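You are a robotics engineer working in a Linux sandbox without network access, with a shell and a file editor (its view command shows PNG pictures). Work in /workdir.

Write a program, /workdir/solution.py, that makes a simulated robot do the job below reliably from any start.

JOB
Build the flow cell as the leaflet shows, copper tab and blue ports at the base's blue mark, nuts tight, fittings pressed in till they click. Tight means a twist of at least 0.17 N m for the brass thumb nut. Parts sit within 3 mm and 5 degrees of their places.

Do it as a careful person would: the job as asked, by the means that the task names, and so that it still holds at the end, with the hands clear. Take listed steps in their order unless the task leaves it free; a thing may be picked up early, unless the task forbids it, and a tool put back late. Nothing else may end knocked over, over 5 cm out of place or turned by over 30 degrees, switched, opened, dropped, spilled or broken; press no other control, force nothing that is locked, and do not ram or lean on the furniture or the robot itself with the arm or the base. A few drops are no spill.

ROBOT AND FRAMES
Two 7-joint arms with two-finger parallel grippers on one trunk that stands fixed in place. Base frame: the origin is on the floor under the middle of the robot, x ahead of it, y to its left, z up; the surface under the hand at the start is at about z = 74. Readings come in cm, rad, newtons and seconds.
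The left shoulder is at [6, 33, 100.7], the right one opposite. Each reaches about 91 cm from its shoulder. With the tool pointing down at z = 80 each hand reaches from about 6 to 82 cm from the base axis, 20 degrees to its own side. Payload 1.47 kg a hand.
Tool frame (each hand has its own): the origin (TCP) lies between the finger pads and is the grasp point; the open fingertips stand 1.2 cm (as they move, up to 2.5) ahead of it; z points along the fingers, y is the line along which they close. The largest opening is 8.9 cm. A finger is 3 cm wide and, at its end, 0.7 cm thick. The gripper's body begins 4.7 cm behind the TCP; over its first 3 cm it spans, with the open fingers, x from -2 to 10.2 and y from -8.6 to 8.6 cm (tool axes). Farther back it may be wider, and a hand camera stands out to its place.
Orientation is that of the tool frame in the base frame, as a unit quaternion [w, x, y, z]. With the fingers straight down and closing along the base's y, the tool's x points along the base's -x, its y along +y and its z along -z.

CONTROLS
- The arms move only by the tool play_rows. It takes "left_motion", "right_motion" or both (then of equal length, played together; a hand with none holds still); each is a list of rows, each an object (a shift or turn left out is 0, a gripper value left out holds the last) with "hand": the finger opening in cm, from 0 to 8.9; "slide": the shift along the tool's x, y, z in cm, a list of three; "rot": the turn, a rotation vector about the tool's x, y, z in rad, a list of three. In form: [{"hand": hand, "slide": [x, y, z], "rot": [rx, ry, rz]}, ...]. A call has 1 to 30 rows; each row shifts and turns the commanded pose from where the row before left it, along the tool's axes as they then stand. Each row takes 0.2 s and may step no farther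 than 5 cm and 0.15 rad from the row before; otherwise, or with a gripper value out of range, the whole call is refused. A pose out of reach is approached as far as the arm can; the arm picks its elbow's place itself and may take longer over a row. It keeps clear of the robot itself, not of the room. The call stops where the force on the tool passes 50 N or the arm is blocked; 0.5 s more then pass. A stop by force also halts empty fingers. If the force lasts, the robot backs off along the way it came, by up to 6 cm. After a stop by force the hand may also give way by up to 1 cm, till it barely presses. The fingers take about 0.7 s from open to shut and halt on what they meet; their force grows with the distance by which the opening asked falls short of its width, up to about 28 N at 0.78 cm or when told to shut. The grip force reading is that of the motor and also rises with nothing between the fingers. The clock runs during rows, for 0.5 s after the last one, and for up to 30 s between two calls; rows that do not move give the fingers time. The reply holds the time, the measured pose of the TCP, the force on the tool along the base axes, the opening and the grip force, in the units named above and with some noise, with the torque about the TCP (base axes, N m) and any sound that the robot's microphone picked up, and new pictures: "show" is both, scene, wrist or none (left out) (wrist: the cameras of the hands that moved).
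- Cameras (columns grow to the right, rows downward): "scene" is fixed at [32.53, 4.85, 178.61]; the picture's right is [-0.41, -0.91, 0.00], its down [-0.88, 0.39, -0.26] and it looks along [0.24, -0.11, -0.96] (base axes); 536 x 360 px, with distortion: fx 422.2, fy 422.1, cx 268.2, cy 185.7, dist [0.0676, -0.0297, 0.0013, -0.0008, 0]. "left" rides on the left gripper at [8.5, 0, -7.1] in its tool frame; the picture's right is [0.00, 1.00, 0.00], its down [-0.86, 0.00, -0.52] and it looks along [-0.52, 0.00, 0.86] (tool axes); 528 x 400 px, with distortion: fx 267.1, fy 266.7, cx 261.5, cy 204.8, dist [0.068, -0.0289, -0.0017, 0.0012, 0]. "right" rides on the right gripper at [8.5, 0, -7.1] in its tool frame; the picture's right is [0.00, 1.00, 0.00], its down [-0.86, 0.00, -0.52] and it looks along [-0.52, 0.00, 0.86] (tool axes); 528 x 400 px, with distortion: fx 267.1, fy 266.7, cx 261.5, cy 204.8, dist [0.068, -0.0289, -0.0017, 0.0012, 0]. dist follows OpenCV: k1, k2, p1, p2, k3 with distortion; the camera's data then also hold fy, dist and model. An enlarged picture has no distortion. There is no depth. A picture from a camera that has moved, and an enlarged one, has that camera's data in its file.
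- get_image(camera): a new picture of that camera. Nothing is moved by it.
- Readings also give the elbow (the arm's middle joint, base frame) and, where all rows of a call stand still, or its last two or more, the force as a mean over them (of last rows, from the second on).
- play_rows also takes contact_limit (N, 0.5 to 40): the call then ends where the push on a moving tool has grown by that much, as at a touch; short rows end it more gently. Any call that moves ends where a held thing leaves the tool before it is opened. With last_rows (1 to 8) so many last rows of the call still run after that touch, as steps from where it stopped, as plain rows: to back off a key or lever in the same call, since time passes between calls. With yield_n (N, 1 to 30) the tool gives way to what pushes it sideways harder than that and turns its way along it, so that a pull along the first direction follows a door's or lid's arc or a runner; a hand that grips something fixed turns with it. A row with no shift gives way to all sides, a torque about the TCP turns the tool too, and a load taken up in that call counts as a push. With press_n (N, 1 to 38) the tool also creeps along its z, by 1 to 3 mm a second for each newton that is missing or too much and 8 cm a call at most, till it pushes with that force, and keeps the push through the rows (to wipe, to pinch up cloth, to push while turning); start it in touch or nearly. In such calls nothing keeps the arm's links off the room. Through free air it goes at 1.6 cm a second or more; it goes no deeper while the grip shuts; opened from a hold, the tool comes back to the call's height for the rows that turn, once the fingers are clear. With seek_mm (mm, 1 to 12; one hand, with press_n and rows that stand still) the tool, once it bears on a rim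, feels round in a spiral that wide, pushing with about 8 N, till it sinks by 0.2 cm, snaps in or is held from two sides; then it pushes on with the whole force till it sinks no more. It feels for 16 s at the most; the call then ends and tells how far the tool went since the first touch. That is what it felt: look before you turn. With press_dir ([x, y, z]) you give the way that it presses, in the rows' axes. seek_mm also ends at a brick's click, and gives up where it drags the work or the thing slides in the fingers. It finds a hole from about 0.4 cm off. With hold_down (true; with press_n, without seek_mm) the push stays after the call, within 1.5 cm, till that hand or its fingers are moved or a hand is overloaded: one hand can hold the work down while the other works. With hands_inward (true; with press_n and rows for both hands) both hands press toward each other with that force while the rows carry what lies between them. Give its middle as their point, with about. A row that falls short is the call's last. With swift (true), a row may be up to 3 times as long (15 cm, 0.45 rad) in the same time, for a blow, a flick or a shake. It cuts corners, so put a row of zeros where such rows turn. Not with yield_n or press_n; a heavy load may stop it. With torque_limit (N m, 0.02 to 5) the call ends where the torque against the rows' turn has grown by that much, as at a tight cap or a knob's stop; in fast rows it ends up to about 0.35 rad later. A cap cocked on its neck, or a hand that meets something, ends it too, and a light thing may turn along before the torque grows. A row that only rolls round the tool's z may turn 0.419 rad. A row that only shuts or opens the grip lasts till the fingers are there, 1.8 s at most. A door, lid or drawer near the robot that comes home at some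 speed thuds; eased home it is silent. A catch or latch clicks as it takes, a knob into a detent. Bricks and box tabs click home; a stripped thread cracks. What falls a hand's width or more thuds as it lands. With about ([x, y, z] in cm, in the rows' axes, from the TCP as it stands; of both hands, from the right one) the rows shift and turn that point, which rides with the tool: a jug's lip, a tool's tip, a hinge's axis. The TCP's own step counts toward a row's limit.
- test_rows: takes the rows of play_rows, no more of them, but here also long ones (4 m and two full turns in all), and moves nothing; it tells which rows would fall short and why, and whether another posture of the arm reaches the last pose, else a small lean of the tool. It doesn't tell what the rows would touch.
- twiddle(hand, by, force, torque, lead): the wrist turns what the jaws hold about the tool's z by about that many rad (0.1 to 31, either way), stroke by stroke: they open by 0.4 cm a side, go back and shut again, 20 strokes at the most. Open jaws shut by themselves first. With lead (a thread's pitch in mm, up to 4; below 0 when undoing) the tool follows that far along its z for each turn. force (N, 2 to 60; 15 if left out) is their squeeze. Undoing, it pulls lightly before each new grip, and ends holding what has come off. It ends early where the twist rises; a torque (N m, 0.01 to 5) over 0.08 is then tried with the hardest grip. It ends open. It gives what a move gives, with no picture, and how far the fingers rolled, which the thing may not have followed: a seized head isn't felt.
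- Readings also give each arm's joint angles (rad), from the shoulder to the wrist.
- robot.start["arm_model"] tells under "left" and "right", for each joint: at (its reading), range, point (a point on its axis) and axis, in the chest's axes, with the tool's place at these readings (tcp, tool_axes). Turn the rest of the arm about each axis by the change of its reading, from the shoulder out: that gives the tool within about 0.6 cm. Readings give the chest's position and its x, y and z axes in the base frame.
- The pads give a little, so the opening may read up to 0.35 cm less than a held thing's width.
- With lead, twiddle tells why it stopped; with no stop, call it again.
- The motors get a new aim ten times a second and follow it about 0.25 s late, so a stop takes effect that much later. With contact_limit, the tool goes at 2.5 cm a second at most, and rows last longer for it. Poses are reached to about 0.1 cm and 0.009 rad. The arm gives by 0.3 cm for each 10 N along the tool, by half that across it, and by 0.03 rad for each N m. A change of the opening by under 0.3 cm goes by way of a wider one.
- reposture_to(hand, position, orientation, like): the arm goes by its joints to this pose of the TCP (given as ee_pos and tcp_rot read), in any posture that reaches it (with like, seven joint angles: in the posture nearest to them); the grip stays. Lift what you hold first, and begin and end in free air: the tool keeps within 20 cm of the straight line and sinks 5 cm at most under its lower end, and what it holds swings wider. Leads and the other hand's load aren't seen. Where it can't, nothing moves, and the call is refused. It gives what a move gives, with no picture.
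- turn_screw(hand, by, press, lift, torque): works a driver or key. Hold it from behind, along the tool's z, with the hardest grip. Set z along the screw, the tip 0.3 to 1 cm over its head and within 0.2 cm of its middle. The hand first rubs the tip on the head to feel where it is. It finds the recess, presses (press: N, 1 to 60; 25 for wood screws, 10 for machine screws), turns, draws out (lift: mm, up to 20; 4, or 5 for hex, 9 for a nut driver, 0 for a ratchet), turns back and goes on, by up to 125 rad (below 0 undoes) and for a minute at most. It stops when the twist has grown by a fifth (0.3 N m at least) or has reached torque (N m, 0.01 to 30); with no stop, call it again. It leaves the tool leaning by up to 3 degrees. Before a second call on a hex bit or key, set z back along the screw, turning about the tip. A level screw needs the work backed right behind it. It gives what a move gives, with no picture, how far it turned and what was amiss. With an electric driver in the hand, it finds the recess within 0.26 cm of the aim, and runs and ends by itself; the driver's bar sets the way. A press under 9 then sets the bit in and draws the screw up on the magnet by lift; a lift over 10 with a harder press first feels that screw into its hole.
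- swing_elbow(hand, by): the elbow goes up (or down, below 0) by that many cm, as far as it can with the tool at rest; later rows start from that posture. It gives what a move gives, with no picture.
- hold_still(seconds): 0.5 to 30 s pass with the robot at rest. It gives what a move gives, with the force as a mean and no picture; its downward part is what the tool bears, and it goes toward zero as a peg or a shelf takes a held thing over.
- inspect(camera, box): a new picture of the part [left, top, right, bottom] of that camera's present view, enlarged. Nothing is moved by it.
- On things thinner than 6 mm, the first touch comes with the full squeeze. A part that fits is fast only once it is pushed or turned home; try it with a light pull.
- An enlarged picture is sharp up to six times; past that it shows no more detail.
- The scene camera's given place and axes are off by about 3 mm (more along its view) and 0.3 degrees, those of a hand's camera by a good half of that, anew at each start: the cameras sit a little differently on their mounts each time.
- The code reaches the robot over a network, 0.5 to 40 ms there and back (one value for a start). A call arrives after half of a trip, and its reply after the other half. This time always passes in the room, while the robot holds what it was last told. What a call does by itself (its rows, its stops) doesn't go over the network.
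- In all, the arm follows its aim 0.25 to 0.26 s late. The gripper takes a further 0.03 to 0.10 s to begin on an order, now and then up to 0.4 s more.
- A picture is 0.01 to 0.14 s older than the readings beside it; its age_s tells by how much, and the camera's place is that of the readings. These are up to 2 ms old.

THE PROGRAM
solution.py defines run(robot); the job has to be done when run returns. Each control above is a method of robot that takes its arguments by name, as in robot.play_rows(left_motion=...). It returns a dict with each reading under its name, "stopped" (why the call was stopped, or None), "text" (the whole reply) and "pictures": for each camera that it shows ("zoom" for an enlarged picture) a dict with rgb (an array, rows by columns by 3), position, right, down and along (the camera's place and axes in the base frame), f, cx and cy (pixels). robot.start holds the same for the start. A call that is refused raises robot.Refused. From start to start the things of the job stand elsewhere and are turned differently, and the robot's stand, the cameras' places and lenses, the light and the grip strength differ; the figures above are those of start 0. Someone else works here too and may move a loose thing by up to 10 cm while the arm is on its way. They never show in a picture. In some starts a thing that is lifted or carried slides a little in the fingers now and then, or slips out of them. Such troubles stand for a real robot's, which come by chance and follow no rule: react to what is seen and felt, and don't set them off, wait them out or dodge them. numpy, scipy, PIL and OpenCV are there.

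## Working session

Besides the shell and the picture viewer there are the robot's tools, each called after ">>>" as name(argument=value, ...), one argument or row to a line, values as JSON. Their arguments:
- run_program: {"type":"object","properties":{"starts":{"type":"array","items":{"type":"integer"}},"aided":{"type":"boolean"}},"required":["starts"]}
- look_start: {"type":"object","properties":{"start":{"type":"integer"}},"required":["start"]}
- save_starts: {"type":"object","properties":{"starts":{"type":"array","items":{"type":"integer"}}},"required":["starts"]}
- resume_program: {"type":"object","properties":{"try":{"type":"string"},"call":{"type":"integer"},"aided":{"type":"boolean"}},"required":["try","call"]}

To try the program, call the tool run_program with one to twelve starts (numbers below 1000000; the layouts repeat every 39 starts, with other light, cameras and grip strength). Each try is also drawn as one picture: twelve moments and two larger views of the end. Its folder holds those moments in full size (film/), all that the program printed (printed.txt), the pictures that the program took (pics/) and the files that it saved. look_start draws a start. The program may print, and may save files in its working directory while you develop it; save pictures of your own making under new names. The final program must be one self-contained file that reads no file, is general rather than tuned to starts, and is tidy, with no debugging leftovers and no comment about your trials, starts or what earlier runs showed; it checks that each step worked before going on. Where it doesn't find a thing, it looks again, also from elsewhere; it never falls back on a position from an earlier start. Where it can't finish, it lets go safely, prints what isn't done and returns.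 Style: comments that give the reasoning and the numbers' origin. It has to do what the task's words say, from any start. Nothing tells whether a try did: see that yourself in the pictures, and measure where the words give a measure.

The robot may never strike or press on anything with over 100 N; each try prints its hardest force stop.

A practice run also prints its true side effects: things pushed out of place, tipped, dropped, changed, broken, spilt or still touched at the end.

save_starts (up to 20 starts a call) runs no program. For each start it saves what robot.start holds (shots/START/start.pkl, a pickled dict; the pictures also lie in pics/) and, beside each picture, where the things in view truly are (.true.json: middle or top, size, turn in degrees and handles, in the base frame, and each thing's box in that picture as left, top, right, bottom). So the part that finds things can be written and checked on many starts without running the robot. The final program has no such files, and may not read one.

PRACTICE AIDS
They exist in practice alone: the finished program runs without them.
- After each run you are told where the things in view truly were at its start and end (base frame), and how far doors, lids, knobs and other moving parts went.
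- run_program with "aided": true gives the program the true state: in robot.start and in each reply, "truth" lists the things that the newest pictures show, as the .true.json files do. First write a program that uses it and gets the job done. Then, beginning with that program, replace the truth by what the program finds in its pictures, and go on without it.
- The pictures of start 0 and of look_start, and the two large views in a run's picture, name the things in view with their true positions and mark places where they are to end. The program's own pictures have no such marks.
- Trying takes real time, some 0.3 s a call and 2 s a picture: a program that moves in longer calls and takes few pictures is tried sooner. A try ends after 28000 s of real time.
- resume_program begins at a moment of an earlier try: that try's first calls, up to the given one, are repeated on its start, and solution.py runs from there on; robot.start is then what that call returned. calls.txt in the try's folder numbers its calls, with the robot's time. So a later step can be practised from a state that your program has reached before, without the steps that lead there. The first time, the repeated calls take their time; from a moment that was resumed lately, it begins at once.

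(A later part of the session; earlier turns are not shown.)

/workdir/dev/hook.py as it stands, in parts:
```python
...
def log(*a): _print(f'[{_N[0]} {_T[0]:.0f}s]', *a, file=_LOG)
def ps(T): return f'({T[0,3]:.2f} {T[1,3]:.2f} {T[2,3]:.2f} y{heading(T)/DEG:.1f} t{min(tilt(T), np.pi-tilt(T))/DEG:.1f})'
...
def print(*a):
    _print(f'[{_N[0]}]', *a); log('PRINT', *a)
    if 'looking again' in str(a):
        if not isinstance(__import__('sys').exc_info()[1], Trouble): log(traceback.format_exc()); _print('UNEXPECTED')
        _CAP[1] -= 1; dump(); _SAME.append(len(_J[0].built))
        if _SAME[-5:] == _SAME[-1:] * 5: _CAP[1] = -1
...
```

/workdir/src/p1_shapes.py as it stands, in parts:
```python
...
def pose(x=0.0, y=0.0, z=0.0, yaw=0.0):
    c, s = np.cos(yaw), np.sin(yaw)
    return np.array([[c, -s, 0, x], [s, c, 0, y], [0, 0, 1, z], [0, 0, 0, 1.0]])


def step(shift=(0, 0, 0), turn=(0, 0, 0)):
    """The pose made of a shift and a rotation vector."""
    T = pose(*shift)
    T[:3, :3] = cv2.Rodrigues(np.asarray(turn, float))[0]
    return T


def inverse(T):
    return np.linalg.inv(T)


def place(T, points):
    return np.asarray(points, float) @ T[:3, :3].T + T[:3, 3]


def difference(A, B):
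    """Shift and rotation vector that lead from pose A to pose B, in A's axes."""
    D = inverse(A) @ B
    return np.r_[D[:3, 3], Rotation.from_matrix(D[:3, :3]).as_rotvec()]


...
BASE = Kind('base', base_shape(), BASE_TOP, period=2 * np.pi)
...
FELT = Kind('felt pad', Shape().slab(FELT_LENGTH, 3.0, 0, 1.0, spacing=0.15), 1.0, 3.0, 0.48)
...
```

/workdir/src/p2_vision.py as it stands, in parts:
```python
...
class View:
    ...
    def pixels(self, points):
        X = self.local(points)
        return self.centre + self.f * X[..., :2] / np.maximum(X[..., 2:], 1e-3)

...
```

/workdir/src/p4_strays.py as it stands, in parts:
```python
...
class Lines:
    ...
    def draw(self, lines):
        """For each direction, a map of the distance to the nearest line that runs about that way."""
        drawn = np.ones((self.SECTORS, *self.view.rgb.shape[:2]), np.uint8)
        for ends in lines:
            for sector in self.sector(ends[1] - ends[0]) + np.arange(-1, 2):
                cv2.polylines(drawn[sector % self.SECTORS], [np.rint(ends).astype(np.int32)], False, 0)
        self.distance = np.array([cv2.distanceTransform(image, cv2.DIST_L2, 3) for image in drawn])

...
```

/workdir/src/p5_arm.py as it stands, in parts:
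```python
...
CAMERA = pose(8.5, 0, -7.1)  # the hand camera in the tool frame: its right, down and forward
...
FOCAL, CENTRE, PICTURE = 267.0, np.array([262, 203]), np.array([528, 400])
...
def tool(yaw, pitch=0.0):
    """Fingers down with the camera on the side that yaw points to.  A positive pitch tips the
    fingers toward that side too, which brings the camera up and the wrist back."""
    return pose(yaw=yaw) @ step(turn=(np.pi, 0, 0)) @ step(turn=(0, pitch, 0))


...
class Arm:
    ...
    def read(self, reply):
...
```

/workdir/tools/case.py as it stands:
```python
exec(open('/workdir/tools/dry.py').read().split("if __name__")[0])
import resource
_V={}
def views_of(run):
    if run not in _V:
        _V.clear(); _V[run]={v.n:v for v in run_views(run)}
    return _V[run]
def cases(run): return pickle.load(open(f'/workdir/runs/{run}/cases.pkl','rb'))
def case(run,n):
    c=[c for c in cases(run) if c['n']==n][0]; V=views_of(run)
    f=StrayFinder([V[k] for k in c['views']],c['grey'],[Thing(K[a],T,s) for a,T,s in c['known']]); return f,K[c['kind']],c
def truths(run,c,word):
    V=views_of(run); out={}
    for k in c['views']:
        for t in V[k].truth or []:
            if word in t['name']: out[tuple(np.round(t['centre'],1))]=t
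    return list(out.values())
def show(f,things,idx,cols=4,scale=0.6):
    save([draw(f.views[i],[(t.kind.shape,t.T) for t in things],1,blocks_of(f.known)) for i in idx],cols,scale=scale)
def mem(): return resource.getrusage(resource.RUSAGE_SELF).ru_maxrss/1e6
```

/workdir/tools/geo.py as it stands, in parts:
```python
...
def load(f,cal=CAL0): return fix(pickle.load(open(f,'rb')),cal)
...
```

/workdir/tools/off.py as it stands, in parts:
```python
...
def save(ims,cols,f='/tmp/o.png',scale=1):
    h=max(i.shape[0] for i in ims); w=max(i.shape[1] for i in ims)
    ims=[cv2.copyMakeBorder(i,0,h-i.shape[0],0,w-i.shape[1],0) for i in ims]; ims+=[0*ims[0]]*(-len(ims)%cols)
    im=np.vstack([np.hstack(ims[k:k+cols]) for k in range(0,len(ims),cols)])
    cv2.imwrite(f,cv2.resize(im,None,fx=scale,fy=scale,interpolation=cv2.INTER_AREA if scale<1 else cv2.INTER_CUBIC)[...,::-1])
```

```bash
cd /workdir && grep -E "twid|PRINT|STEP" runs/026_start55/log.txt | sed -n '12,80p' | cut -c1-260
```

```text
[288 474s] STEP 12 part 12 (thumb nut)
[312 573s]     twid r 0  [69.37, -20.94, 84.15] w 3.62 F [1.7, 0.1, 0.5] q3 -0.5 q7 2.8 fingers rolled: 18.675 strokes: 7
[314 576s] STEP 12 part 12 (thumb nut)
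[321 616s]     twid r 0  [69.41, -20.94, 83.88] w 3.77 F [-0.9, 0.1, -0.8] q3 -0.4 q7 2.5 fingers rolled: 8.971 strokes: 4
[323 619s] STEP 13 part 13 (thumb nut)
[351 722s]     twid r 0  [58.44, -20.38, 84.18] w 3.75 F [-0.1, 0.2, 1.0] q3 -0.8 q7 3.1 fingers rolled: 19.024 strokes: 7
[353 725s] STEP 13 part 13 (thumb nut)
[360 766s]     twid r 0  [58.34, -20.43, 83.79] w 3.75 F [0.9, -0.3, 0.4] q3 -0.5 q7 2.2 fingers rolled: 8.622 strokes: 4
[362 769s] STEP 14 part 14 (thumb nut)
[389 870s]     twid r 0  [61.87, -15.52, 84.0] w 3.76 F [-0.5, 0.0, -1.1] q3 -0.5 q7 3.0 fingers rolled: 19.024 strokes: 7
[391 873s] STEP 14 part 14 (thumb nut)
[398 914s]     twid r 0  [61.87, -15.52, 83.96] w 3.64 F [-0.4, 0.2, 0.0] q3 -0.3 q7 2.1 fingers rolled: 8.622 strokes: 4
[400 916s] STEP 15 part 15 (thumb nut)
[429 1030s]     twid r 0  [65.85, -25.74, 84.28] w 3.75 F [0.2, 0.1, 0.6] q3 -0.6 q7 3.0 fingers rolled: 19.024 strokes: 7
[431 1032s] STEP 15 part 15 (thumb nut)
[438 1074s]     twid r 0  [65.89, -25.72, 83.89] w 3.77 F [-0.3, -0.1, -0.6] q3 -0.4 q7 2.1 fingers rolled: 8.622 strokes: 4
[440 1076s] STEP 16 tighten the nuts
[447 1155s]     twid r 0  [69.36, -20.86, 83.66] w 3.73 F [-0.1, 1.0, 0.3] q3 0.0 q7 0.2 fingers rolled: 12.147 strokes: 8 stopped: the twist at the wrist rose to the torque asked for
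[456 1206s]     twid r 0  [58.38, -20.33, 83.83] w 3.71 F [0.0, -0.4, 0.0] q3 -0.4 q7 1.8 fingers rolled: 7.453 strokes: 5 stopped: it turns too hard, or the strokes slip, at about 0.21 N m
[465 1271s]     twid r 0  [61.91, -15.48, 83.64] w 3.72 F [-0.2, -0.2, 0.3] q3 -0.4 q7 2.6 fingers rolled: 12.043 strokes: 6 stopped: the twist at the wrist rose to the torque asked for
[474 1342s]     twid r 0  [65.82, -25.73, 83.71] w 3.74 F [-0.3, 0.2, -0.6] q3 0.2 q7 -1.0 fingers rolled: 10.053 strokes: 7 stopped: the twist at the wrist rose to the torque asked for
[483 1366s]     twid r 0  [69.34, -20.85, 83.87] w 3.77 F [-0.1, -0.4, 0.3] q3 -0.0 q7 0.2 fingers rolled: 0.035 strokes: 2 stopped: the twist at the wrist rose to the torque asked for
[492 1394s]     twid r 0  [58.4, -20.34, 83.71] w 3.73 F [-0.6, 0.4, 0.2] q3 -0.3 q7 2.1 fingers rolled: 1.885 strokes: 3 stopped: the twist at the wrist rose to the torque asked for
[501 1420s]     twid r 0  [61.95, -15.47, 83.95] w 3.84 F [-0.3, 0.3, -0.3] q3 -0.0 q7 0.2 fingers rolled: 0.314 strokes: 2 stopped: the twist at the wrist rose to the torque asked for
[510 1444s]     twid r 0  [65.87, -25.71, 83.79] w 3.71 F [-0.4, -0.4, -0.1] q3 -0.1 q7 0.5 fingers rolled: 0.384 strokes: 2 stopped: the twist at the wrist rose to the torque asked for
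[519 1467s]     twid r 0  [69.35, -20.82, 83.83] w 3.77 F [0.7, -0.6, 0.9] q3 -0.0 q7 0.2 fingers rolled: 0.035 strokes: 2 stopped: the twist at the wrist rose to the torque asked for
[528 1490s]     twid r 0  [58.31, -20.37, 83.7] w 3.64 F [0.9, 0.1, -0.8] q3 -0.0 q7 0.2 fingers rolled: 0.035 strokes: 2 stopped: the twist at the wrist rose to the torque asked for
[537 1513s]     twid r 0  [61.9, -15.46, 83.84] w 3.75 F [-0.2, -0.4, 0.4] q3 -0.1 q7 0.3 fingers rolled: 0.384 strokes: 2 stopped: the twist at the wrist rose to the torque asked for
[546 1536s]     twid r 0  [65.92, -25.71, 83.85] w 3.78 F [0.5, -1.0, 0.2] q3 -0.0 q7 0.1 fingers rolled: 0.035 strokes: 2 stopped: the twist at the wrist rose to the torque asked for
[555 1559s]     twid r 0  [69.33, -20.81, 83.86] w 3.77 F [0.0, 0.2, -0.3] q3 -0.0 q7 0.3 fingers rolled: 0.035 strokes: 2 stopped: the twist at the wrist rose to the torque asked for
[564 1584s]     twid r 0  [58.41, -20.36, 83.68] w 3.74 F [-0.9, 0.8, 0.5] q3 -0.1 q7 0.6 fingers rolled: 0.524 strokes: 2 stopped: the twist at the wrist rose to the torque asked for
[573 1608s]     twid r 0  [61.9, -15.45, 83.87] w 3.78 F [-0.6, -1.1, -0.1] q3 -0.1 q7 0.3 fingers rolled: 0.384 strokes: 2 stopped: the twist at the wrist rose to the torque asked for
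[582 1630s]     twid r 0  [65.95, -25.68, 83.84] w 3.76 F [-0.6, 0.3, -0.4] q3 -0.0 q7 0.1 fingers rolled: 0.035 strokes: 2 stopped: the twist at the wrist rose to the torque asked for
[591 1653s]     twid r 0  [69.42, -20.8, 83.64] w 3.71 F [-0.5, 0.4, -0.2] q3 -0.0 q7 0.3 fingers rolled: 0.035 strokes: 2 stopped: the twist at the wrist rose to the torque asked for
[600 1678s]     twid r 0  [58.35, -20.35, 83.68] w 3.72 F [-0.6, 0.3, -0.1] q3 -0.1 q7 0.6 fingers rolled: 0.524 strokes: 2 stopped: the twist at the wrist rose to the torque asked for
[609 1702s]     twid r 0  [61.94, -15.47, 83.88] w 3.74 F [0.0, 0.4, -0.6] q3 -0.1 q7 0.3 fingers rolled: 0.401 strokes: 2 stopped: the twist at the wrist rose to the torque asked for
[618 1725s]     twid r 0  [65.95, -25.71, 83.81] w 3.74 F [1.0, 0.0, -0.1] q3 -0.0 q7 0.2 fingers rolled: 0.192 strokes: 2 stopped: the twist at the wrist rose to the torque asked for
[627 1748s]     twid r 0  [69.42, -20.81, 83.84] w 3.73 F [0.5, 0.6, 0.9] q3 -0.0 q7 0.3 fingers rolled: 0.035 strokes: 2 stopped: the twist at the wrist rose to the torque asked for
[636 1773s]     twid r 0  [58.42, -20.39, 83.68] w 3.73 F [0.4, -0.4, 0.6] q3 -0.1 q7 0.6 fingers rolled: 0.506 strokes: 2 stopped: the twist at the wrist rose to the torque asked for
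[645 1797s]     twid r 0  [61.92, -15.44, 83.79] w 3.78 F [-0.4, 0.3, -0.5] q3 -0.1 q7 0.3 fingers rolled: 0.384 strokes: 2 stopped: the twist at the wrist rose to the torque asked for
[654 1822s]     twid r 0  [65.9, -25.71, 83.58] w 3.72 F [0.4, -0.1, -0.1] q3 -0.1 q7 0.2 fingers rolled: 0.209 strokes: 2 stopped: the twist at the wrist rose to the torque asked for
[656 1825s] PRINT the nuts do not get tight; looking again
[677 1854s] STEP 16 tighten the nuts
[684 1883s]     twid r 0  [69.39, -20.79, 83.88] w 3.84 F [-0.1, 0.5, -0.2] q3 -0.1 q7 0.3 fingers rolled: 0.314 strokes: 2 stopped: the twist at the wrist rose to the torque asked for
[693 1906s]     twid r 0  [58.35, -20.35, 83.72] w 3.68 F [-0.4, -0.3, -0.4] q3 -0.0 q7 0.2 fingers rolled: 0.035 strokes: 2 stopped: the twist at the wrist rose to the torque asked for
[702 1929s]     twid r 0  [61.83, -15.44, 83.81] w 3.75 F [-0.9, 0.0, -0.8] q3 -0.1 q7 0.3 fingers rolled: 0.384 strokes: 2 stopped: the twist at the wrist rose to the torque asked for
[711 1953s]     twid r 0  [65.99, -25.7, 83.81] w 3.76 F [0.8, 0.4, -0.3] q3 -0.1 q7 0.3 fingers rolled: 0.297 strokes: 2 stopped: the twist at the wrist rose to the torque asked for
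[720 1976s]     twid r 0  [69.33, -20.81, 83.64] w 3.71 F [-0.4, 0.1, -0.5] q3 -0.0 q7 0.3 fingers rolled: 0.297 strokes: 2 stopped: the twist at the wrist rose to the torque asked for
[729 2000s]     twid r 0  [58.41, -20.32, 83.71] w 3.68 F [0.0, 0.8, 0.6] q3 -0.0 q7 0.3 fingers rolled: 0.157 strokes: 2 stopped: the twist at the wrist rose to the torque asked for
[731 2002s] STEP 17 part 16 (red fitting)
[750 2031s] STEP 18 part 17 (red fitting)
[771 2064s] STEP 19 part 18 (blue fitting)
[791 2094s] STEP 20 part 19 (blue fitting)
[812 2126s] PRINT The cell is built.
[812 2126s] PRINT sim 2126 s, real 3788 s, cpu 166 s
```

```bash
cd /workdir && cat > /tmp/t.py <<'EOF'
import pickle,sys,numpy as np
for run in sys.argv[1:]:
    P=pickle.load(open(f'/workdir/runs/{run}/pics.pkl','rb')); S=pickle.load(open(f'/workdir/runs/{run}/states.pkl','rb'))
    if 17 not in S: continue
    H={}
    for p in P:
        if S[16]['n']<=p['n']<=S[17]['n']+30:
            for t in p['truth'] or []:
                if 'nut' in t['name']: H.setdefault((round(t['centre'][0]/3),round(t['centre'][1]/3)),[]).append((t['centre'][2],t['yaw']))
    print(run)
    for k,v in H.items(): print('  ',k,[x for i,x in enumerate(v) if i==0 or x[0]!=v[i-1][0] or abs(x[1]-v[i-1][1])>1])
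EOF
python3 /tmp/t.py 026_start55 026_start53 026_start56 026_start57; for s in 52 53 54 56 57 58 45 48 51 46; do echo -n "$s: "; sed -n '/STEP 16/,/STEP 17/p' runs/026_start$s/log.txt | grep twid | sed -E 's/.*rolled: ([0-9.]+) strokes: [0-9]+ ?(stopped: (the|it).*(asked|[0-9]\.[0-9]+))?.*/\1\/\4/' | tr '\n' ' '; echo; done
```

```text
026_start55
   (21, -5) [(82.0, -4.0), (81.8, -8.0), (81.8, -12.0)]
   (19, -7) [(82.0, -29.0), (81.9, -174.0), (81.8, 112.0), (81.8, 116.0)]
   (23, -7) [(82.0, -90.0), (81.8, -134.0), (81.8, -137.0), (81.8, -139.0), (81.8, -141.0), (81.8, -143.0)]
   (22, -9) [(82.0, -150.0), (81.8, -37.0), (81.8, -68.0), (81.8, -71.0), (81.8, -75.0), (81.8, -78.0), (81.8, -82.0), (81.8, -84.0)]
026_start53
   (21, -4) [(82.0, -160.0), (81.9, 23.0), (81.9, 21.0)]
   (20, -6) [(82.0, -97.0), (81.8, 49.0)]
   (18, -5) [(82.0, 78.0), (81.8, 40.0)]
   (19, -3) [(82.0, 55.0), (81.8, 62.0)]
026_start56
   (17, -2) [(82.0, -116.0), (81.9, 117.0), (81.9, 79.0)]
   (16, -4) [(82.0, 154.0), (81.8, 169.0), (81.8, 167.0)]
   (19, -5) [(82.0, -114.0), (81.8, -171.0), (81.8, 180.0)]
   (20, -3) [(82.0, -60.0), (81.9, 138.0), (81.8, 94.0), (81.8, 85.0)]
026_start57
   (20, -5) [(82.0, -141.0), (81.8, 163.0), (81.8, 151.0), (81.8, 149.0)]
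   (16, -5) [(82.0, -124.0), (81.8, -150.0)]
   (19, -3) [(82.0, -81.0), (81.9, -133.0), (81.9, 118.0), (81.8, 71.0), (81.8, 63.0)]
   (16, -3) [(82.0, -153.0), (81.9, 144.0), (81.9, 85.0), (81.9, 42.0)]
52: 11.502/asked 8.308/asked 11.868/0.20 8.744/asked 0.017/asked 0.209/asked 0.384/asked 0.035/asked 0.035/asked 0.401/asked 0.017/asked 0.017/asked 0.035/asked 
53: 11.449/asked 9.669/asked 12.706/asked 8.57/asked 0.035/asked 0.035/asked 0.384/asked 0.192/asked 0.035/asked 0.035/asked 
54: 11.449/asked 8.639/asked 12.043/0.21 9.495/asked 0.559/asked 0.14/asked 0.279/asked 0.192/asked 
56: 11.868/asked 7.749/0.20 12.811/asked 8.29/asked 0.017/asked 0.82/asked 0.017/asked 0.471/asked 0.017/asked 0.192/asked 0.035/asked 
57: 12.287/asked 6.336/0.21 12.811/asked 6.789/asked 0.017/asked 1.484/asked 0.017/asked 0.838/asked 0.035/asked 0.838/asked 0.017/asked 0.471/asked 0.017/asked 0.506/asked 0.035/asked 0.035/asked 0.035/asked 
58: 11.17/asked 6.528/0.16 11.868/0.19 6.964/0.20 0.035/asked 2.74/asked 0.646/asked 1.553/asked 0.035/asked 0.681/asked 0.035/asked 0.017/asked 0.035/asked 
45: 10.664/0.17 8.133/0.15 11.118/0.16 9.896/asked 0.82/asked 0.82/asked 0.471/asked 0.192/asked 0.035/asked 0.384/asked 0.035/asked 0.035/asked 0.035/asked 
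48: 10.926/asked 8.063/asked 12.235/asked 9.32/asked 0.035/asked 0.314/asked 0.017/asked 0.035/asked 0.035/asked 
51: 12.636/asked 9.669/asked 12.985/asked 10.612/asked 0.017/asked 0.14/asked 0.035/asked 
46: 12.828/asked 8.378/asked 12.113/asked 10.088/asked 0.035/asked 0.192/asked 0.017/asked 
```

```bash
cd /workdir && cat tools/pic.py; python3 tools/pic.py 3 0.8 026_start40:97,146,100 026_start48:221,160,158; grep -n -B12 -A3 "closed to 2.21" runs/026_start48/log.txt | cut -c1-200
```

```text
exec(open('/workdir/tools/off.py').read())
# pic.py cols scale run:n,n,n ...
ims=[]
for a in sys.argv[3:]:
    d,ns=a.split(':'); vs={v.n:v for v in run_views(d)}
    for n in ns.split(','):
        n=min(vs,key=lambda k:abs(k-int(n))); im=vs[n].raw.copy(); cv2.putText(im,f'{d[4:]} {n}',(4,18),0,0.6,(255,255,0),2); ims.append(im)
save(ims,int(sys.argv[1]),scale=float(sys.argv[2]))
211-[154 362s]     play r 6  [55.9, -9.04, 81.47] w 6.0 F [0.7, 0.2, -0.7] q3 0.0 q7 -0.4
212-[155 363s]     play r 6  [55.89, -9.04, 89.94] w 6.0 F [0.3, 0.8, -0.8] q3 0.1 q7 -0.4
213-[156 363s]   measure base (55.81 -8.99 74.00 y46.8 t0.0) d [ 0.03  0.03  0.    0.    0.   -0.34] score 0.70
214-[156 363s]   measure gasket (55.84 -8.99 76.29 y46.7 t0.0) d [ 0.02 -0.02 -0.01  0.    0.   -0.06] score 0.80
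215-[156 363s] STEP 3 part 3 (felt pad)
216-[156 363s] CHOOSE felt pad (72.32 -10.54 74.00 y65.5 t0.0)  right (72.32 -10.54 76.94 y65.5 t0.0) w3.0  direct cpu 0.2
217-[157 366s]     repo r 0  [72.32, -10.52, 90.03] w 6.0 F [0.4, -1.2, 0.5] q3 0.0 q7 -0.8
218-[158 367s]     play r 1  [72.29, -10.52, 89.98] w 4.3 F [0.5, 0.3, 0.5] q3 0.0 q7 -0.8
219-[159 367s]   measure felt pad (72.23 -10.59 74.00 y65.8 t0.0) d [-0.09  0.05  0.    0.    0.    0.29] score 0.76
220-[160 369s]     play r 6  [72.23, -10.65, 80.5] w 4.3 F [-0.2, 0.3, 0.2] q3 0.0 q7 -0.8
221-[161 371s]     play r 11 {'contact_limit': 5} [72.23, -10.52, 76.97] w 4.3 F [0.0, -0.5, 0.3] q3 0.0 q7 -0.8
222-[162 372s]     play r 1  [72.23, -10.52, 76.97] w 2.21 F [-0.3, -0.4, -0.4] q3 0.0 q7 -0.8
223:[162 372s] PRINT the fingers closed to 2.21 cm on the felt pad; looking again
224-[163 373s]     play r 1  [72.23, -10.52, 76.97] w 3.99 F [0.3, 0.5, 0.1] q3 0.0 q7 -0.8
225-[164 375s]     play r 6  [72.24, -10.54, 79.94] w 3.99 F [0.2, -0.5, -0.2] q3 0.0 q7 -0.8
226-[165 377s]     play r 7  [72.15, -10.52, 90.04] w 3.99 F [-0.5, 0.5, 0.2] q3 0.0 q7 -0.8
```

View /tmp/o.png

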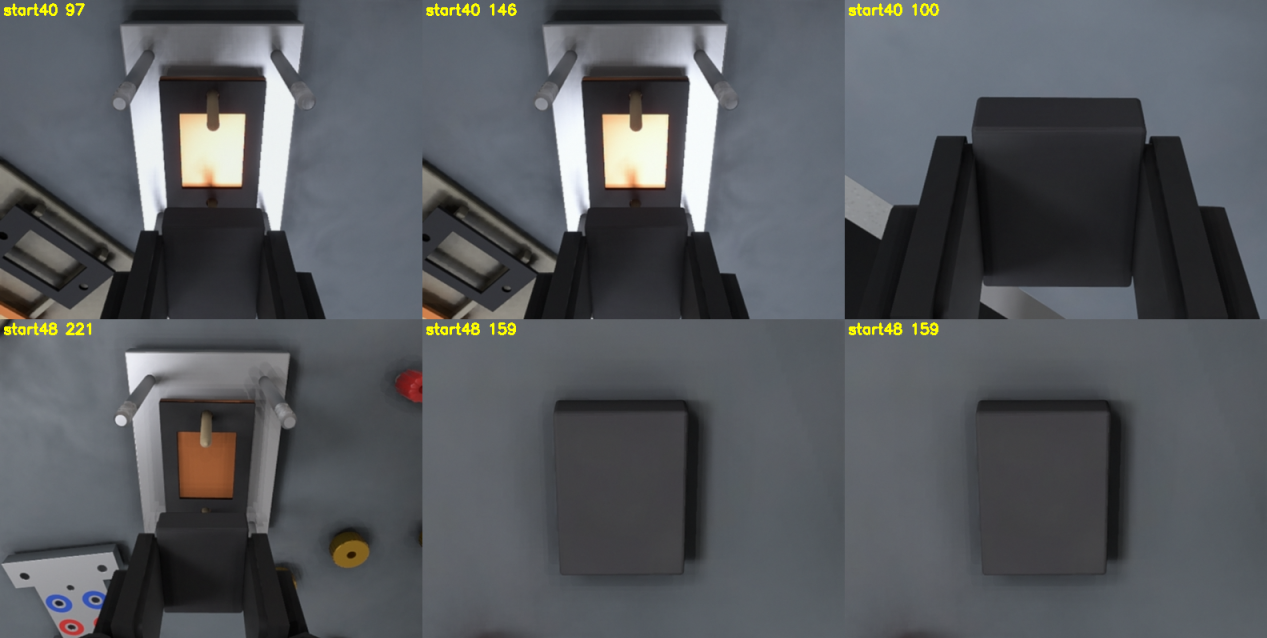

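```bash
cd /workdir && grep -vE "^\[[0-9]+ [0-9]+s\]     |^      " runs/026_start48/log.txt | awk -F'[][ ]' '$2>=160 && $2<=262' | cut -c1-200;  grep -vE "^\[[0-9]+ [0-9]+s\]     |^      " runs/026_start58/log.txt | awk -F'[][ ]' '$2>=110 && $2<=235' | cut -c1-200; grep -h "measure felt" runs/026_start*/log.txt | grep " 8[34]\.[0-9][0-9] y" | awk '{print $NF}' | paste - - | tr '\n' ';'
```

```text
[162 372s] PRINT the fingers closed to 2.21 cm on the felt pad; looking again
[186 407s]   measure base (55.80 -9.01 74.00 y46.8 t0.0) d [-0.02  0.03  0.    0.    0.   -0.02] score 0.69
[186 407s] SURVEY cpu 38 
[194 453s] STRAY felt pad [73.9  -3.23 74.  ] 3 14 cpu 19 ('(73.82 -3.29 74.02 y-109.6 t0.3) T0', '0.72', 'truth d [ 0.08 -0.01 -0.02] yaw 71.0 tilt 0')
[194 453s] STEP 3 part 3 (felt pad)
[194 453s] CHOOSE felt pad (73.82 -3.29 74.00 y-109.6 t0.0) fallen right (73.86 -3.17 77.25 y70.4 t16.0) w3.0  via (60.00 -32.00 74.00 y0.0 t0.0) cpu 2.5
[197 478s]   measure felt pad (73.80 -3.29 74.00 y-109.2 t0.0) d [ 0.01 -0.02  0.    0.    0.    0.39] score 0.86
[204 490s]   measure felt pad (59.98 -31.98 86.70 y-134.8 t0.8) d [-0.01 -0.08 -0.12  0.02  0.95  0.15] score 0.70
[204 490s]   measure felt pad (59.92 -32.03 86.52 y-135.0 t12.4) d [  0.07  -0.09  -0.3    0.01 -12.16   0.  ] score 0.77
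[210 501s]   SETDOWN (60.00 -32.00 74.00 y-135.0 t0.0) 
[210 501s] CHOOSE felt pad (60.00 -32.00 74.00 y-135.0 t0.0)  right (60.00 -32.00 76.94 y45.0 t0.0) w3.0  direct cpu 0.2
[213 504s]   measure felt pad (59.95 -31.92 74.00 y-134.9 t0.0) d [-0.02 -0.09  0.    0.    0.    0.13] score 0.84
[221 515s]   measure felt pad (55.83 -8.95 84.25 y-132.9 t0.4) d [-0.   -0.06 -0.01  0.01 -0.27  0.07] score 0.47
[221 515s]   measure felt pad (56.00 -8.75 84.24 y-133.0 t25.6) d [ -0.27  -0.07  -0.02   0.19 -25.34   0.03] score 0.62
[221 515s]   measure base (55.84 -8.98 74.00 y46.8 t0.0) d [ 0.05 -0.    0.    0.    0.    0.08] score 0.71
[221 515s] PRINT the felt pad has slid in the fingers; looking again
[224 522s]   measure felt pad (35.88 0.05 87.55 y-134.7 t0.1) d [-0.01 -0.07 -0.01  0.02  0.12 -0.05] score 0.41
[224 522s]   measure felt pad (35.78 -0.13 87.18 y-134.7 t11.4) d [ 0.19 -0.02 -0.39 -0.08 11.31 -0.06] score 0.73
[231 536s]   SETDOWN (40.00 8.00 74.00 y-90.0 t0.0) fallen
[252 564s]   measure base (55.83 -9.01 74.00 y46.8 t0.0) d [-0.01 -0.02  0.    0.    0.   -0.17] score 0.68
[252 564s] SURVEY cpu 36 
[260 606s] STRAY felt pad [39.96  7.93 74.  ] 3 14 cpu 19 ('(40.00 7.87 74.08 y-89.3 t0.7) T1', '0.83', 'truth d [ 0.1  -0.07 -0.08] yaw 91.0 tilt 0')
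[260 606s] STEP 3 part 3 (felt pad)
[260 606s] CHOOSE felt pad (40.00 7.87 74.00 y-89.3 t0.0) fallen right (40.00 7.87 76.94 y90.7 t0.0) w3.0  direct cpu 0.1
[110 244s]   measure felt pad (38.95 -30.26 74.00 y79.9 t0.0) d [-0.03 -0.02  0.    0.    0.    0.42] score 0.81
[116 256s] PRINT the felt pad is no longer in the right hand; looking again
[139 287s]   measure base (57.39 -14.81 74.00 y-8.4 t0.0) d [-0.   -0.01  0.    0.    0.   -0.08] score 0.70
[139 287s] SURVEY cpu 35 
[147 332s] STRAY felt pad [ 52.94 -21.02  74.  ] 3 14 cpu 19 ('(52.95 -21.02 74.08 y40.1 t0.6) T1', '0.71', 'truth d [-0.05 -0.09 -0.08] yaw 40.0 tilt 0')
[147 332s] STEP 3 part 3 (felt pad)
[147 332s] CHOOSE felt pad (52.95 -21.01 74.00 y40.1 t0.0) fallen right (51.82 -21.96 76.71 y40.1 t12.0) w3.0 odd via (60.00 -36.00 74.00 y0.0 t0.0) cpu 6.6
[150 361s]   measure felt pad (52.96 -21.03 74.00 y40.2 t0.0) d [-0.   -0.02  0.    0.    0.    0.08] score 0.81
[157 373s]   measure felt pad (60.05 -35.88 87.27 y-44.9 t1.1) d [-0.07  0.09  0.04 -0.03 -1.01 -0.09] score 0.65
[157 373s]   measure felt pad (60.12 -35.93 87.33 y-45.0 t7.8) d [ 0.01  0.09  0.1  -0.04  7.87 -0.14] score 0.69
[163 385s]   SETDOWN (60.00 -36.00 74.00 y-45.0 t0.0) 
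[163 385s] CHOOSE felt pad (60.00 -36.00 74.00 y-45.0 t0.0)  right (60.00 -36.00 76.94 y-45.0 t0.0) w3.0  direct cpu 0.2
[166 387s]   measure felt pad (60.00 -35.87 74.00 y-44.9 t0.0) d [-0.1   0.09  0.    0.    0.    0.12] score 0.87
[174 399s]   measure felt pad (57.49 -14.78 84.05 y-8.8 t0.3) d [ 0.01  0.09 -0.15 -0.01  0.23  0.01] score 0.44
[174 399s]   measure felt pad (57.65 -14.81 84.01 y-8.9 t12.1) d [ 0.17  0.09 -0.19 -0.13 12.51 -0.05] score 0.58
[174 399s] PRINT the felt pad does not sit in the fingers as it should; looking again
[177 406s]   measure felt pad (40.09 -31.85 87.00 y-0.0 t0.4) d [-0.    0.11 -0.11  0.05  0.19  0.1 ] score 0.64
[177 406s]   measure felt pad (40.29 -31.84 87.00 y-0.2 t12.3) d [ 0.2   0.12 -0.11 -0.06 12.   -0.  ] score 0.68
[183 419s]   SETDOWN (40.00 -32.00 74.00 y0.0 t0.0) fallen
[204 447s]   measure base (57.39 -14.82 74.00 y-8.5 t0.0) d [0.01 0.01 0.   0.   0.   0.09] score 0.68
[204 447s] SURVEY cpu 38 
[212 492s] STRAY felt pad [ 40.07 -31.99  74.  ] 3 14 cpu 19 ('(40.13 -32.03 74.07 y-179.5 t1.0) T1', '0.81', 'truth d [-0.02 -0.08 -0.07] yaw 0.0 tilt 0')
[212 492s] STEP 3 part 3 (felt pad)
[212 492s] CHOOSE felt pad (40.12 -32.02 74.00 y-179.5 t0.0) fallen right (40.12 -32.02 76.94 y0.5 t0.0) w3.0  direct cpu 0.2
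[215 514s]   measure felt pad (40.08 -32.03 74.00 y-179.4 t0.0) d [0.04 0.01 0.   0.   0.   0.12] score 0.92
[223 526s]   measure felt pad (57.43 -14.71 84.24 y171.7 t0.5) d [ 0.   -0.12 -0.03  0.04  0.43  0.02] score 0.55
[223 526s]   measure felt pad (57.62 -14.74 84.23 y171.6 t11.1) d [ -0.2   -0.12  -0.04   0.03 -11.09  -0.01] score 0.58
[223 526s]   measure base (57.38 -14.82 74.00 y-8.2 t0.0) d [-0.01 -0.01  0.    0.    0.    0.29] score 0.61
[229 536s]   LOWER short -0.02 off [ 0.01 -0.04]
[233 541s]   measure base (57.36 -14.84 74.00 y-8.5 t0.0) d [-0.02 -0.02  0.    0.    0.   -0.26] score 0.70
[233 541s]   measure felt pad (57.36 -14.83 76.21 y-8.2 t0.0) d [ 0.    0.   -0.09  0.    0.    0.28] score 0.80
[233 541s] STEP 4 part 4 (flow frame)
[233 541s] CHOOSE flow frame (42.80 6.32 75.50 y173.3 t0.0)  right (42.80 6.32 77.83 y-6.7 t0.0) w5.0  direct cpu 0.2
0.37	0.42;0.34	0.45;0.40	0.46;0.31	0.43;0.35	0.36;0.56	0.60;0.57	0.62;0.47	0.62;0.52	0.55;0.68	0.73;0.67	0.78;0.75	0.80;0.70	0.74;0.61	0.68;0.55	0.66;0.80	0.80;0.44	0.58;0.55	0.58;
```

```bash
cd /workdir && cat > /tmp/t.py <<'EOF'
exec(open('/workdir/tools/case.py').read())
ims=[]
for run,n in (('026_start48',224),('026_start48',221),('026_start58',177),('026_start58',174),('026_start40',100),('026_start40',97)):
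    v=views_of(run)[n]; tr=[t for t in v.truth if 'felt' in t['name']]
    T=v.tool@pose(z=2.94)@step(turn=(np.pi,0,0))
    print(run,n,v.width,ps(T),tr and (np.array(tr[0]['centre'])-place(T,(0,0,0.5)),tr[0].get('tilt')))
    v.rgb=np.clip((v.rgb/255)**0.6*400-60,0,255)
    ims.append(draw(v,[(FELT.shape,T)],1))
save(ims,3,scale=0.9)
EOF
python3 /tmp/t.py
```

```text
026_start48 224 2.98 (35.81 -0.22 87.40 y45.6 t25.4) (array([ 0.034, -0.025,  0.044]), 26)
026_start48 221 2.98 (55.87 -9.00 84.20 y47.3 t0.3) (array([ 0.031, -0.001,  0.1  ]), 0)
026_start58 177 2.99 (40.16 -31.96 87.13 y0.2 t0.2) (array([-0.06,  0.06, -0.03]), 0)
026_start58 174 2.99 (57.53 -14.88 84.22 y-8.5 t0.7) (array([-0.028, -0.018, -0.02 ]), 1)
026_start40 100 3.0 (39.97 -8.03 87.01 y45.0 t0.3) (array([0.027, 0.028, 0.09 ]), 0)
026_start40 97 3.0 (58.67 -14.37 84.24 y-47.4 t0.3) (array([ 0.028, -0.033,  0.06 ]), 0)
```

View /tmp/o.png

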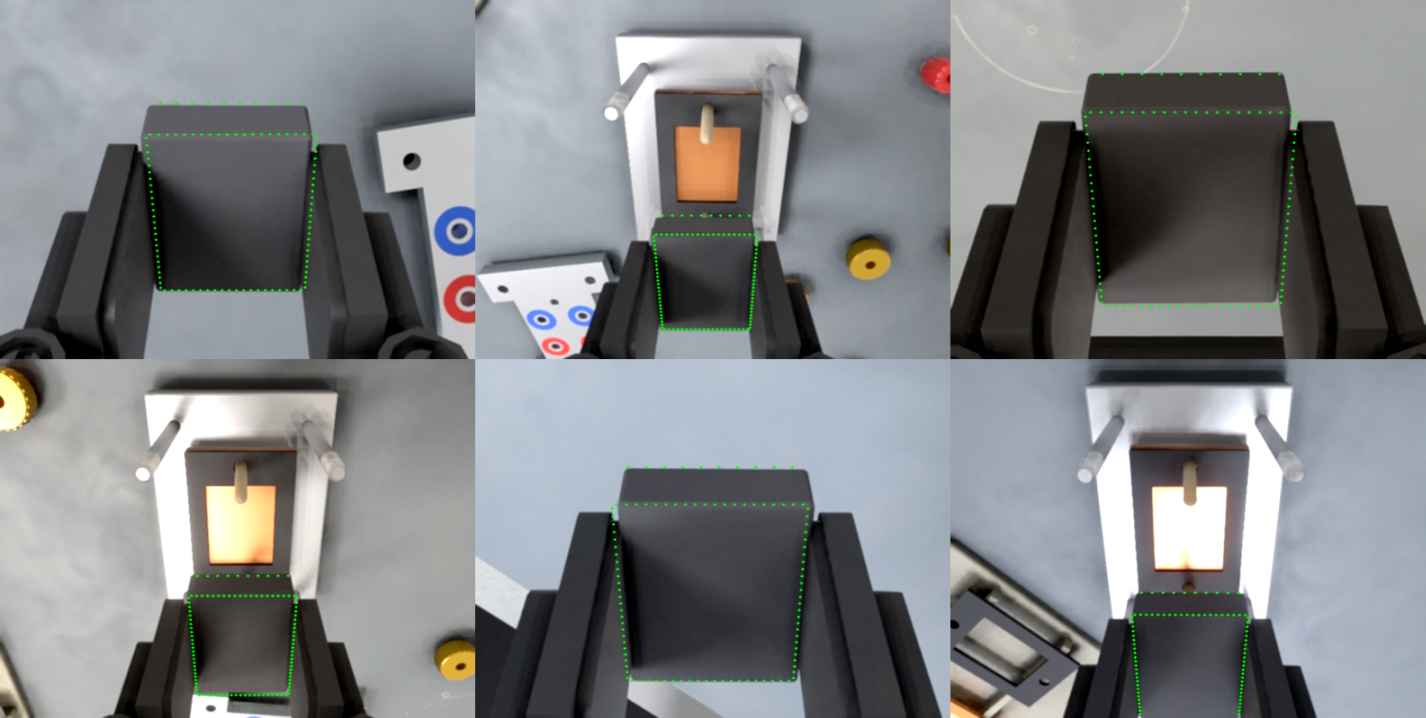

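```bash
cd /workdir && cat > /tmp/t.py <<'EOF'
exec(open('/workdir/tools/case.py').read())
for i in range(20):
    st=pickle.load(open(f'/workdir/shots/{i}/start.pkl','rb')); o=[]
    for h in ('right','left'):
        p=st['pictures'][h]; w,x,y,z=st[h+'_tcp_rot']; T=pose(*st[h+'_ee_pos']); T[:3,:3]=Rotation.from_quat([x,y,z,w]).as_matrix()
        C=pose(*p['position']); C[:3,:3]=np.array([p[k] for k in ('right','down','along')]).T
        o+=[round(p['f']),round(p['cx']),round(p['cy']),p['rgb'].shape[:2],difference(CAMERA,inverse(T)@C).round(2)]
    print(i,*o)
for run in ('026_start40','026_start48','026_start58','026_start54','026_start55','026_start56'):
    v=list(views_of(run).values()); print(run,[(round(u.f),u.centre.round(),u.size) for u in v[:2]], difference(CAMERA,inverse(v[0].tool)@v[0].given))
EOF
python3 /tmp/t.py; ls runs/026_start40 runs/026_start40/pics | head -30
```

```text
0 267 262 205 (400, 528) [-0.02 -0.02 -0.05 -0.    0.   -0.  ] 267 262 205 (400, 528) [ 0.   -0.09  0.    0.    0.   -0.  ]
1 267 262 205 (400, 528) [ 0.06  0.05 -0.06  0.    0.   -0.  ] 267 262 205 (400, 528) [ 0.06  0.    0.07  0.    0.   -0.  ]
2 267 262 205 (400, 528) [-0.06 -0.03 -0.1  -0.    0.    0.  ] 267 262 205 (400, 528) [-0.01 -0.11  0.04 -0.    0.    0.  ]
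3 267 262 205 (400, 528) [-0.01  0.07  0.01  0.    0.    0.  ] 267 262 205 (400, 528) [-0.05  0.02  0.07 -0.    0.   -0.  ]
4 267 262 205 (400, 528) [-0.06 -0.02 -0.1   0.   -0.   -0.  ] 267 262 205 (400, 528) [-0.03 -0.08  0.02  0.   -0.   -0.  ]
5 267 262 205 (400, 528) [ 0.04 -0.01 -0.11  0.    0.    0.  ] 267 262 205 (400, 528) [ 0.08 -0.08  0.07 -0.    0.    0.  ]
6 267 262 205 (400, 528) [-0.06  0.   -0.08 -0.   -0.   -0.  ] 267 262 205 (400, 528) [-0.02 -0.14  0.02 -0.   -0.   -0.  ]
7 267 262 205 (400, 528) [-0.06 -0.04 -0.09  0.   -0.    0.  ] 267 262 205 (400, 528) [-0.05 -0.11  0.01  0.   -0.    0.  ]
8 267 262 205 (400, 528) [ 0.06  0.01 -0.06 -0.    0.    0.  ] 267 262 205 (400, 528) [ 0.05 -0.02  0.08 -0.    0.    0.  ]
9 267 262 205 (400, 528) [-0.07 -0.02 -0.07 -0.   -0.    0.  ] 267 262 205 (400, 528) [-0.04 -0.1   0.03 -0.   -0.    0.  ]
10 267 262 205 (400, 528) [ 0.05  0.02 -0.01 -0.    0.    0.  ] 267 262 205 (400, 528) [ 0.04 -0.    0.04 -0.    0.    0.  ]
11 267 262 205 (400, 528) [-0.04  0.02 -0.05 -0.   -0.    0.  ] 267 262 205 (400, 528) [-0.04 -0.04  0.06 -0.   -0.    0.  ]
12 267 262 205 (400, 528) [-0.01  0.07 -0.02  0.    0.   -0.  ] 267 262 205 (400, 528) [-0.06 -0.02  0.09 -0.   -0.   -0.  ]
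13 267 262 205 (400, 528) [-0.02  0.08 -0.01  0.    0.   -0.  ] 267 262 205 (400, 528) [-0.04  0.    0.09 -0.    0.   -0.  ]
14 267 262 205 (400, 528) [ 0.02  0.08 -0.02 -0.    0.   -0.  ] 267 262 205 (400, 528) [ 0.    0.03  0.09 -0.    0.   -0.  ]
15 267 262 205 (400, 528) [-0.05  0.02 -0.06  0.    0.   -0.  ] 267 262 205 (400, 528) [-0.06 -0.05  0.06  0.    0.   -0.  ]
16 267 262 205 (400, 528) [-0.03  0.01 -0.03  0.   -0.    0.  ] 267 262 205 (400, 528) [-0.04 -0.03  0.01  0.   -0.   -0.  ]
17 267 262 205 (400, 528) [ 0.02  0.03 -0.03 -0.   -0.   -0.  ] 267 262 205 (400, 528) [ 0.04 -0.03  0.07 -0.   -0.   -0.  ]
18 267 262 205 (400, 528) [ 0.05 -0.02 -0.06  0.   -0.   -0.  ] 267 262 205 (400, 528) [ 0.07 -0.    0.04  0.   -0.   -0.  ]
19 267 262 205 (400, 528) [ 0.08  0.01 -0.11  0.   -0.   -0.  ] 267 262 205 (400, 528) [ 0.07 -0.06  0.07  0.   -0.   -0.  ]
026_start40 [(274, array([262., 204.]), array([528, 399])), (437, array([260., 325.]), array([528, 399]))] [-0.027  0.053 -0.002 -0.001 -0.    -0.001]
026_start48 [(274, array([262., 204.]), array([528, 399])), (437, array([260., 325.]), array([528, 399]))] [-0.026 -0.028 -0.076 -0.     0.001  0.   ]
026_start58 [(274, array([262., 204.]), array([528, 399])), (437, array([260., 325.]), array([528, 399]))] [ 0.002  0.079 -0.045  0.001  0.001  0.002]
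026_start54 [(274, array([262., 204.]), array([528, 399])), (437, array([260., 325.]), array([528, 399]))] [-0.077 -0.028 -0.035 -0.003 -0.    -0.001]
026_start55 [(274, array([262., 204.]), array([528, 399])), (437, array([260., 325.]), array([528, 399]))] [ 0.016  0.084 -0.063  0.     0.     0.   ]
026_start56 [(274, array([262., 204.]), array([528, 399])), (437, array([260., 325.]), array([528, 399]))] [ 0.006 -0.01  -0.064  0.001  0.    -0.001]
runs/026_start40:
calls.txt
cases.pkl
choices.pkl
film
film.png
log.txt
pics
pics.pkl
printed.txt
solution.py
states.pkl

runs/026_start40/pics:
000_left.json
000_left.png
000_right.json
000_right.png
000_scene.json
000_scene.png
002_zoom.json
002_zoom.png
008_zoom.json
008_zoom.png
011_zoom.json
011_zoom.png
013_zoom.json
013_zoom.png
015_zoom.json
015_zoom.png
```

```bash
cd /workdir && cat > /tmp/t.py <<'EOF'
exec(open('/workdir/tools/case.py').read())
for run,n in (('026_start48',221),('026_start40',97)):
    v=views_of(run)[n]; T=v.tool@pose(z=2.94)@step(turn=(np.pi,0,0)); S=pickle.load(open(f'/workdir/runs/{run}/states.pkl','rb'))[3]
    points=np.concatenate([place(S['base'],BASE.shape.edges[:,0]),place(T,FELT.shape.edges[:,0])]); points=np.r_[points + [0.8, 0.8, 0], points - [0.8, 0.8, 0]]
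    X = place(inverse(v.tool @ CAMERA), points); pixels=CENTRE + FOCAL * X[:, :2] / np.maximum(X[:, 2:], 1)
    print(pixels.min(0),pixels.max(0), v.f, v.centre, v.size, v.pixels(points).min(0), v.pixels(points).max(0), difference(CAMERA,inverse(v.tool)@v.given))
    print(' crop rows', 204+ (np.array([0,v.size[1]])-v.centre[1])*267/v.f, 'cols', 262+ (np.array([0,v.size[0]])-v.centre[0])*267/v.f)
EOF
python3 /tmp/t.py; grep -n "^97\b\|^ *97[ .:]" runs/026_start40/calls.txt | cut -c1-200; sed -n 95,99p runs/026_start40/calls.txt | cut -c1-200
```

```text
[187.603  64.908] [338.564 305.571] 420.5 [262.3 228.3] [528 399] [136.621   5.427] [378.533 389.282] [-0.053  0.044 -0.048 -0.001 -0.    -0.002]
 crop rows [ 59.039 312.387] cols [ 95.45  430.708]
[165.177  81.093] [358.757 291.291] 477.1 [264.4 231.7] [528 399] [92.383 21.349] [439.471 401.079] [-0.013 -0.    -0.061  0.001  0.    -0.001]
 crop rows [ 74.333 297.626] cols [114.034 409.519]
97:97 186.3 s inspect
95 185.3 s reposture_to
96 186.3 s play_rows
97 186.3 s inspect
98 187.3 s play_rows
99 191.8 s reposture_to
```

```bash
cd /workdir && cat > /tmp/t.py <<'EOF'
import glob,re,collections,numpy as np
H=collections.defaultdict(list)
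for f in glob.glob('/workdir/runs/02[56]_start*/log.txt'):
    L=[l for l in open(f) if '  measure ' in l]; G=collections.defaultdict(list)
    for l in L:
        m=re.match(r'\[(\d+) .*measure (.*?) \((\S+) (\S+) (\S+) .*score (\S+)',l); G[int(m[1])].append((m[2],float(m[5]),float(m[6])))
    for n,g in G.items():
        tag=f.split('/')[-2][1:].replace('_start','s')+':%d'%n
        if len(g)>=2 and g[0][0]==g[1][0] and g[0][0]!='base' and g[0][1]>82.5: H['hand '+g[0][0]].append((g[0][2],g[1][2],tag))
        elif len(g)==1 and g[0][0]!='base': H['pre '+g[0][0]].append((g[0][2],0,tag))
        elif g[-1][0]!='base': H['check '+g[-1][0]].append((g[-1][2],0,tag))
        b=[x[2] for x in g if x[0]=='base' or x[0]=='end plate' and 79<x[1]<80]
        if b: H['cell'].append((max(b),0,tag))
for k in sorted(H):
    v=sorted(H[k]); print(k,len(v),'median %.2f'%np.median([x[0] for x in v]),' '.join('%.2f%s@%s'%(a,'/%.2f'%b if b else '',t) for a,b,t in v[:5]))
EOF
python3 /tmp/t.py
```

```text
cell 1066 median 0.71 0.18@25s0:386 0.28@25s6:40 0.43@25s11:344 0.43@25s5:315 0.43@26s46:412
check blue fitting 28 median 0.78 0.71@26s48:1046 0.73@26s46:998 0.74@25s10:1070 0.74@26s54:893 0.75@25s3:894
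check copper cathode 22 median 0.87 0.81@26s40:50 0.82@26s46:46 0.83@26s45:60 0.83@26s56:46 0.85@25s11:59
check end plate 14 median 0.90 0.85@26s51:270 0.86@25s3:549 0.87@25s0:327 0.88@25s10:425 0.88@26s55:288
check felt pad 21 median 0.91 0.69@25s3:231 0.70@25s6:139 0.80@26s58:233 0.83@26s55:86 0.84@26s56:84
check flow frame 40 median 0.94 0.60@25s3:263 0.79@25s11:234 0.83@25s11:119 0.90@25s10:154 0.91@26s45:161
check gasket 79 median 0.78 0.71@25s10:173 0.73@25s8:209 0.73@26s45:247 0.73@26s48:459 0.74@25s5:181
check membrane 20 median 0.87 0.83@26s51:144 0.84@25s5:144 0.84@26s53:192 0.85@25s12:184 0.85@26s45:266
check red fitting 30 median 0.80 0.75@26s48:979 0.76@26s46:898 0.76@26s46:935 0.77@25s3:796 0.77@26s52:817
check titanium anode 18 median 0.82 0.76@26s55:256 0.78@25s8:303 0.79@25s11:308 0.79@26s46:373 0.80@25s5:277
hand blue fitting 54 median 0.64 0.33/0.35@25s0:719 0.34/0.38@25s0:722 0.35/0.38@25s8:1152 0.36/0.36@25s0:708 0.36/0.38@25s8:1155
hand copper cathode 26 median 0.84 0.55/0.82@25s7:38 0.57/0.82@25s10:38 0.61/0.82@26s54:56 0.82/0.82@26s46:38 0.82/0.83@25s6:72
hand end plate 21 median 0.90 0.87/0.87@25s11:319 0.87/0.87@25s8:314 0.87/0.87@26s48:679 0.87/0.87@26s55:267 0.87/0.87@26s55:278
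hand felt pad 47 median 0.67 0.31/0.43@26s40:244 0.34/0.45@26s40:146 0.35/0.36@26s40:293 0.37/0.42@26s40:97 0.40/0.46@26s40:195
hand flow frame 58 median 0.87 0.75/0.75@26s48:469 0.76/0.76@25s11:109 0.77/0.77@25s11:226 0.79/0.79@25s6:150 0.80/0.80@26s45:371
hand gasket 115 median 0.79 0.32/0.50@26s48:507 0.37/0.81@26s48:420 0.58/0.53@25s4:313 0.58/0.80@25s3:313 0.58/0.84@25s4:195
hand membrane 25 median 0.89 0.38/0.50@26s48:375 0.70/0.81@25s10:184 0.73/0.86@26s54:197 0.82/0.83@25s11:152 0.84/0.84@25s12:176
hand red fitting 45 median 0.63 0.45/0.67@25s10:904 0.49/0.49@26s48:971 0.55/0.65@25s10:1004 0.56/0.56@26s55:761 0.57/0.52@26s54:769
hand thumb nut 90 median 0.74 0.16/0.80@26s46:565 0.19/0.79@26s46:476 0.34/0.53@25s8:549 0.35/0.84@25s0:389 0.43/0.82@25s0:386
hand titanium anode 37 median 0.83 0.46/0.62@26s48:592 0.55/0.74@26s54:374 0.63/0.78@26s51:214 0.70/0.70@25s11:282 0.71/0.73@25s3:477
pre blue fitting 46 median 0.77 0.68@25s8:1056 0.68@26s58:838 0.70@25s8:1193 0.70@26s48:1001 0.70@26s56:565
pre copper cathode 28 median 0.74 0.44@26s54:49 0.67@26s48:33 0.67@26s48:74 0.69@26s40:32 0.69@26s55:30
pre end plate 21 median 0.90 0.83@26s51:254 0.88@25s0:310 0.88@25s3:533 0.88@26s48:672 0.89@26s55:259
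pre felt pad 44 median 0.85 0.60@26s46:68 0.63@26s46:84 0.74@25s8:82 0.76@26s48:159 0.76@26s53:70
pre flow frame 57 median 0.95 0.86@25s10:233 0.92@25s11:201 0.93@25s4:268 0.93@25s4:284 0.93@25s5:90
pre gasket 120 median 0.87 0.54@26s54:236 0.54@26s54:321 0.58@25s6:214 0.64@25s4:188 0.65@25s3:306
pre membrane 26 median 0.92 0.60@26s54:190 0.68@25s9:196 0.73@26s57:129 0.83@26s48:368 0.85@26s48:325
pre red fitting 46 median 0.79 0.68@26s54:808 0.69@25s10:946 0.72@26s54:833 0.73@26s46:901 0.74@25s10:971
pre thumb nut 92 median 0.81 0.69@25s8:444 0.70@25s8:469 0.70@25s8:783 0.72@26s51:382 0.73@26s54:632
pre titanium anode 39 median 0.80 0.50@26s51:207 0.54@25s4:343 0.56@25s3:470 0.56@26s54:367 0.57@25s0:273
```

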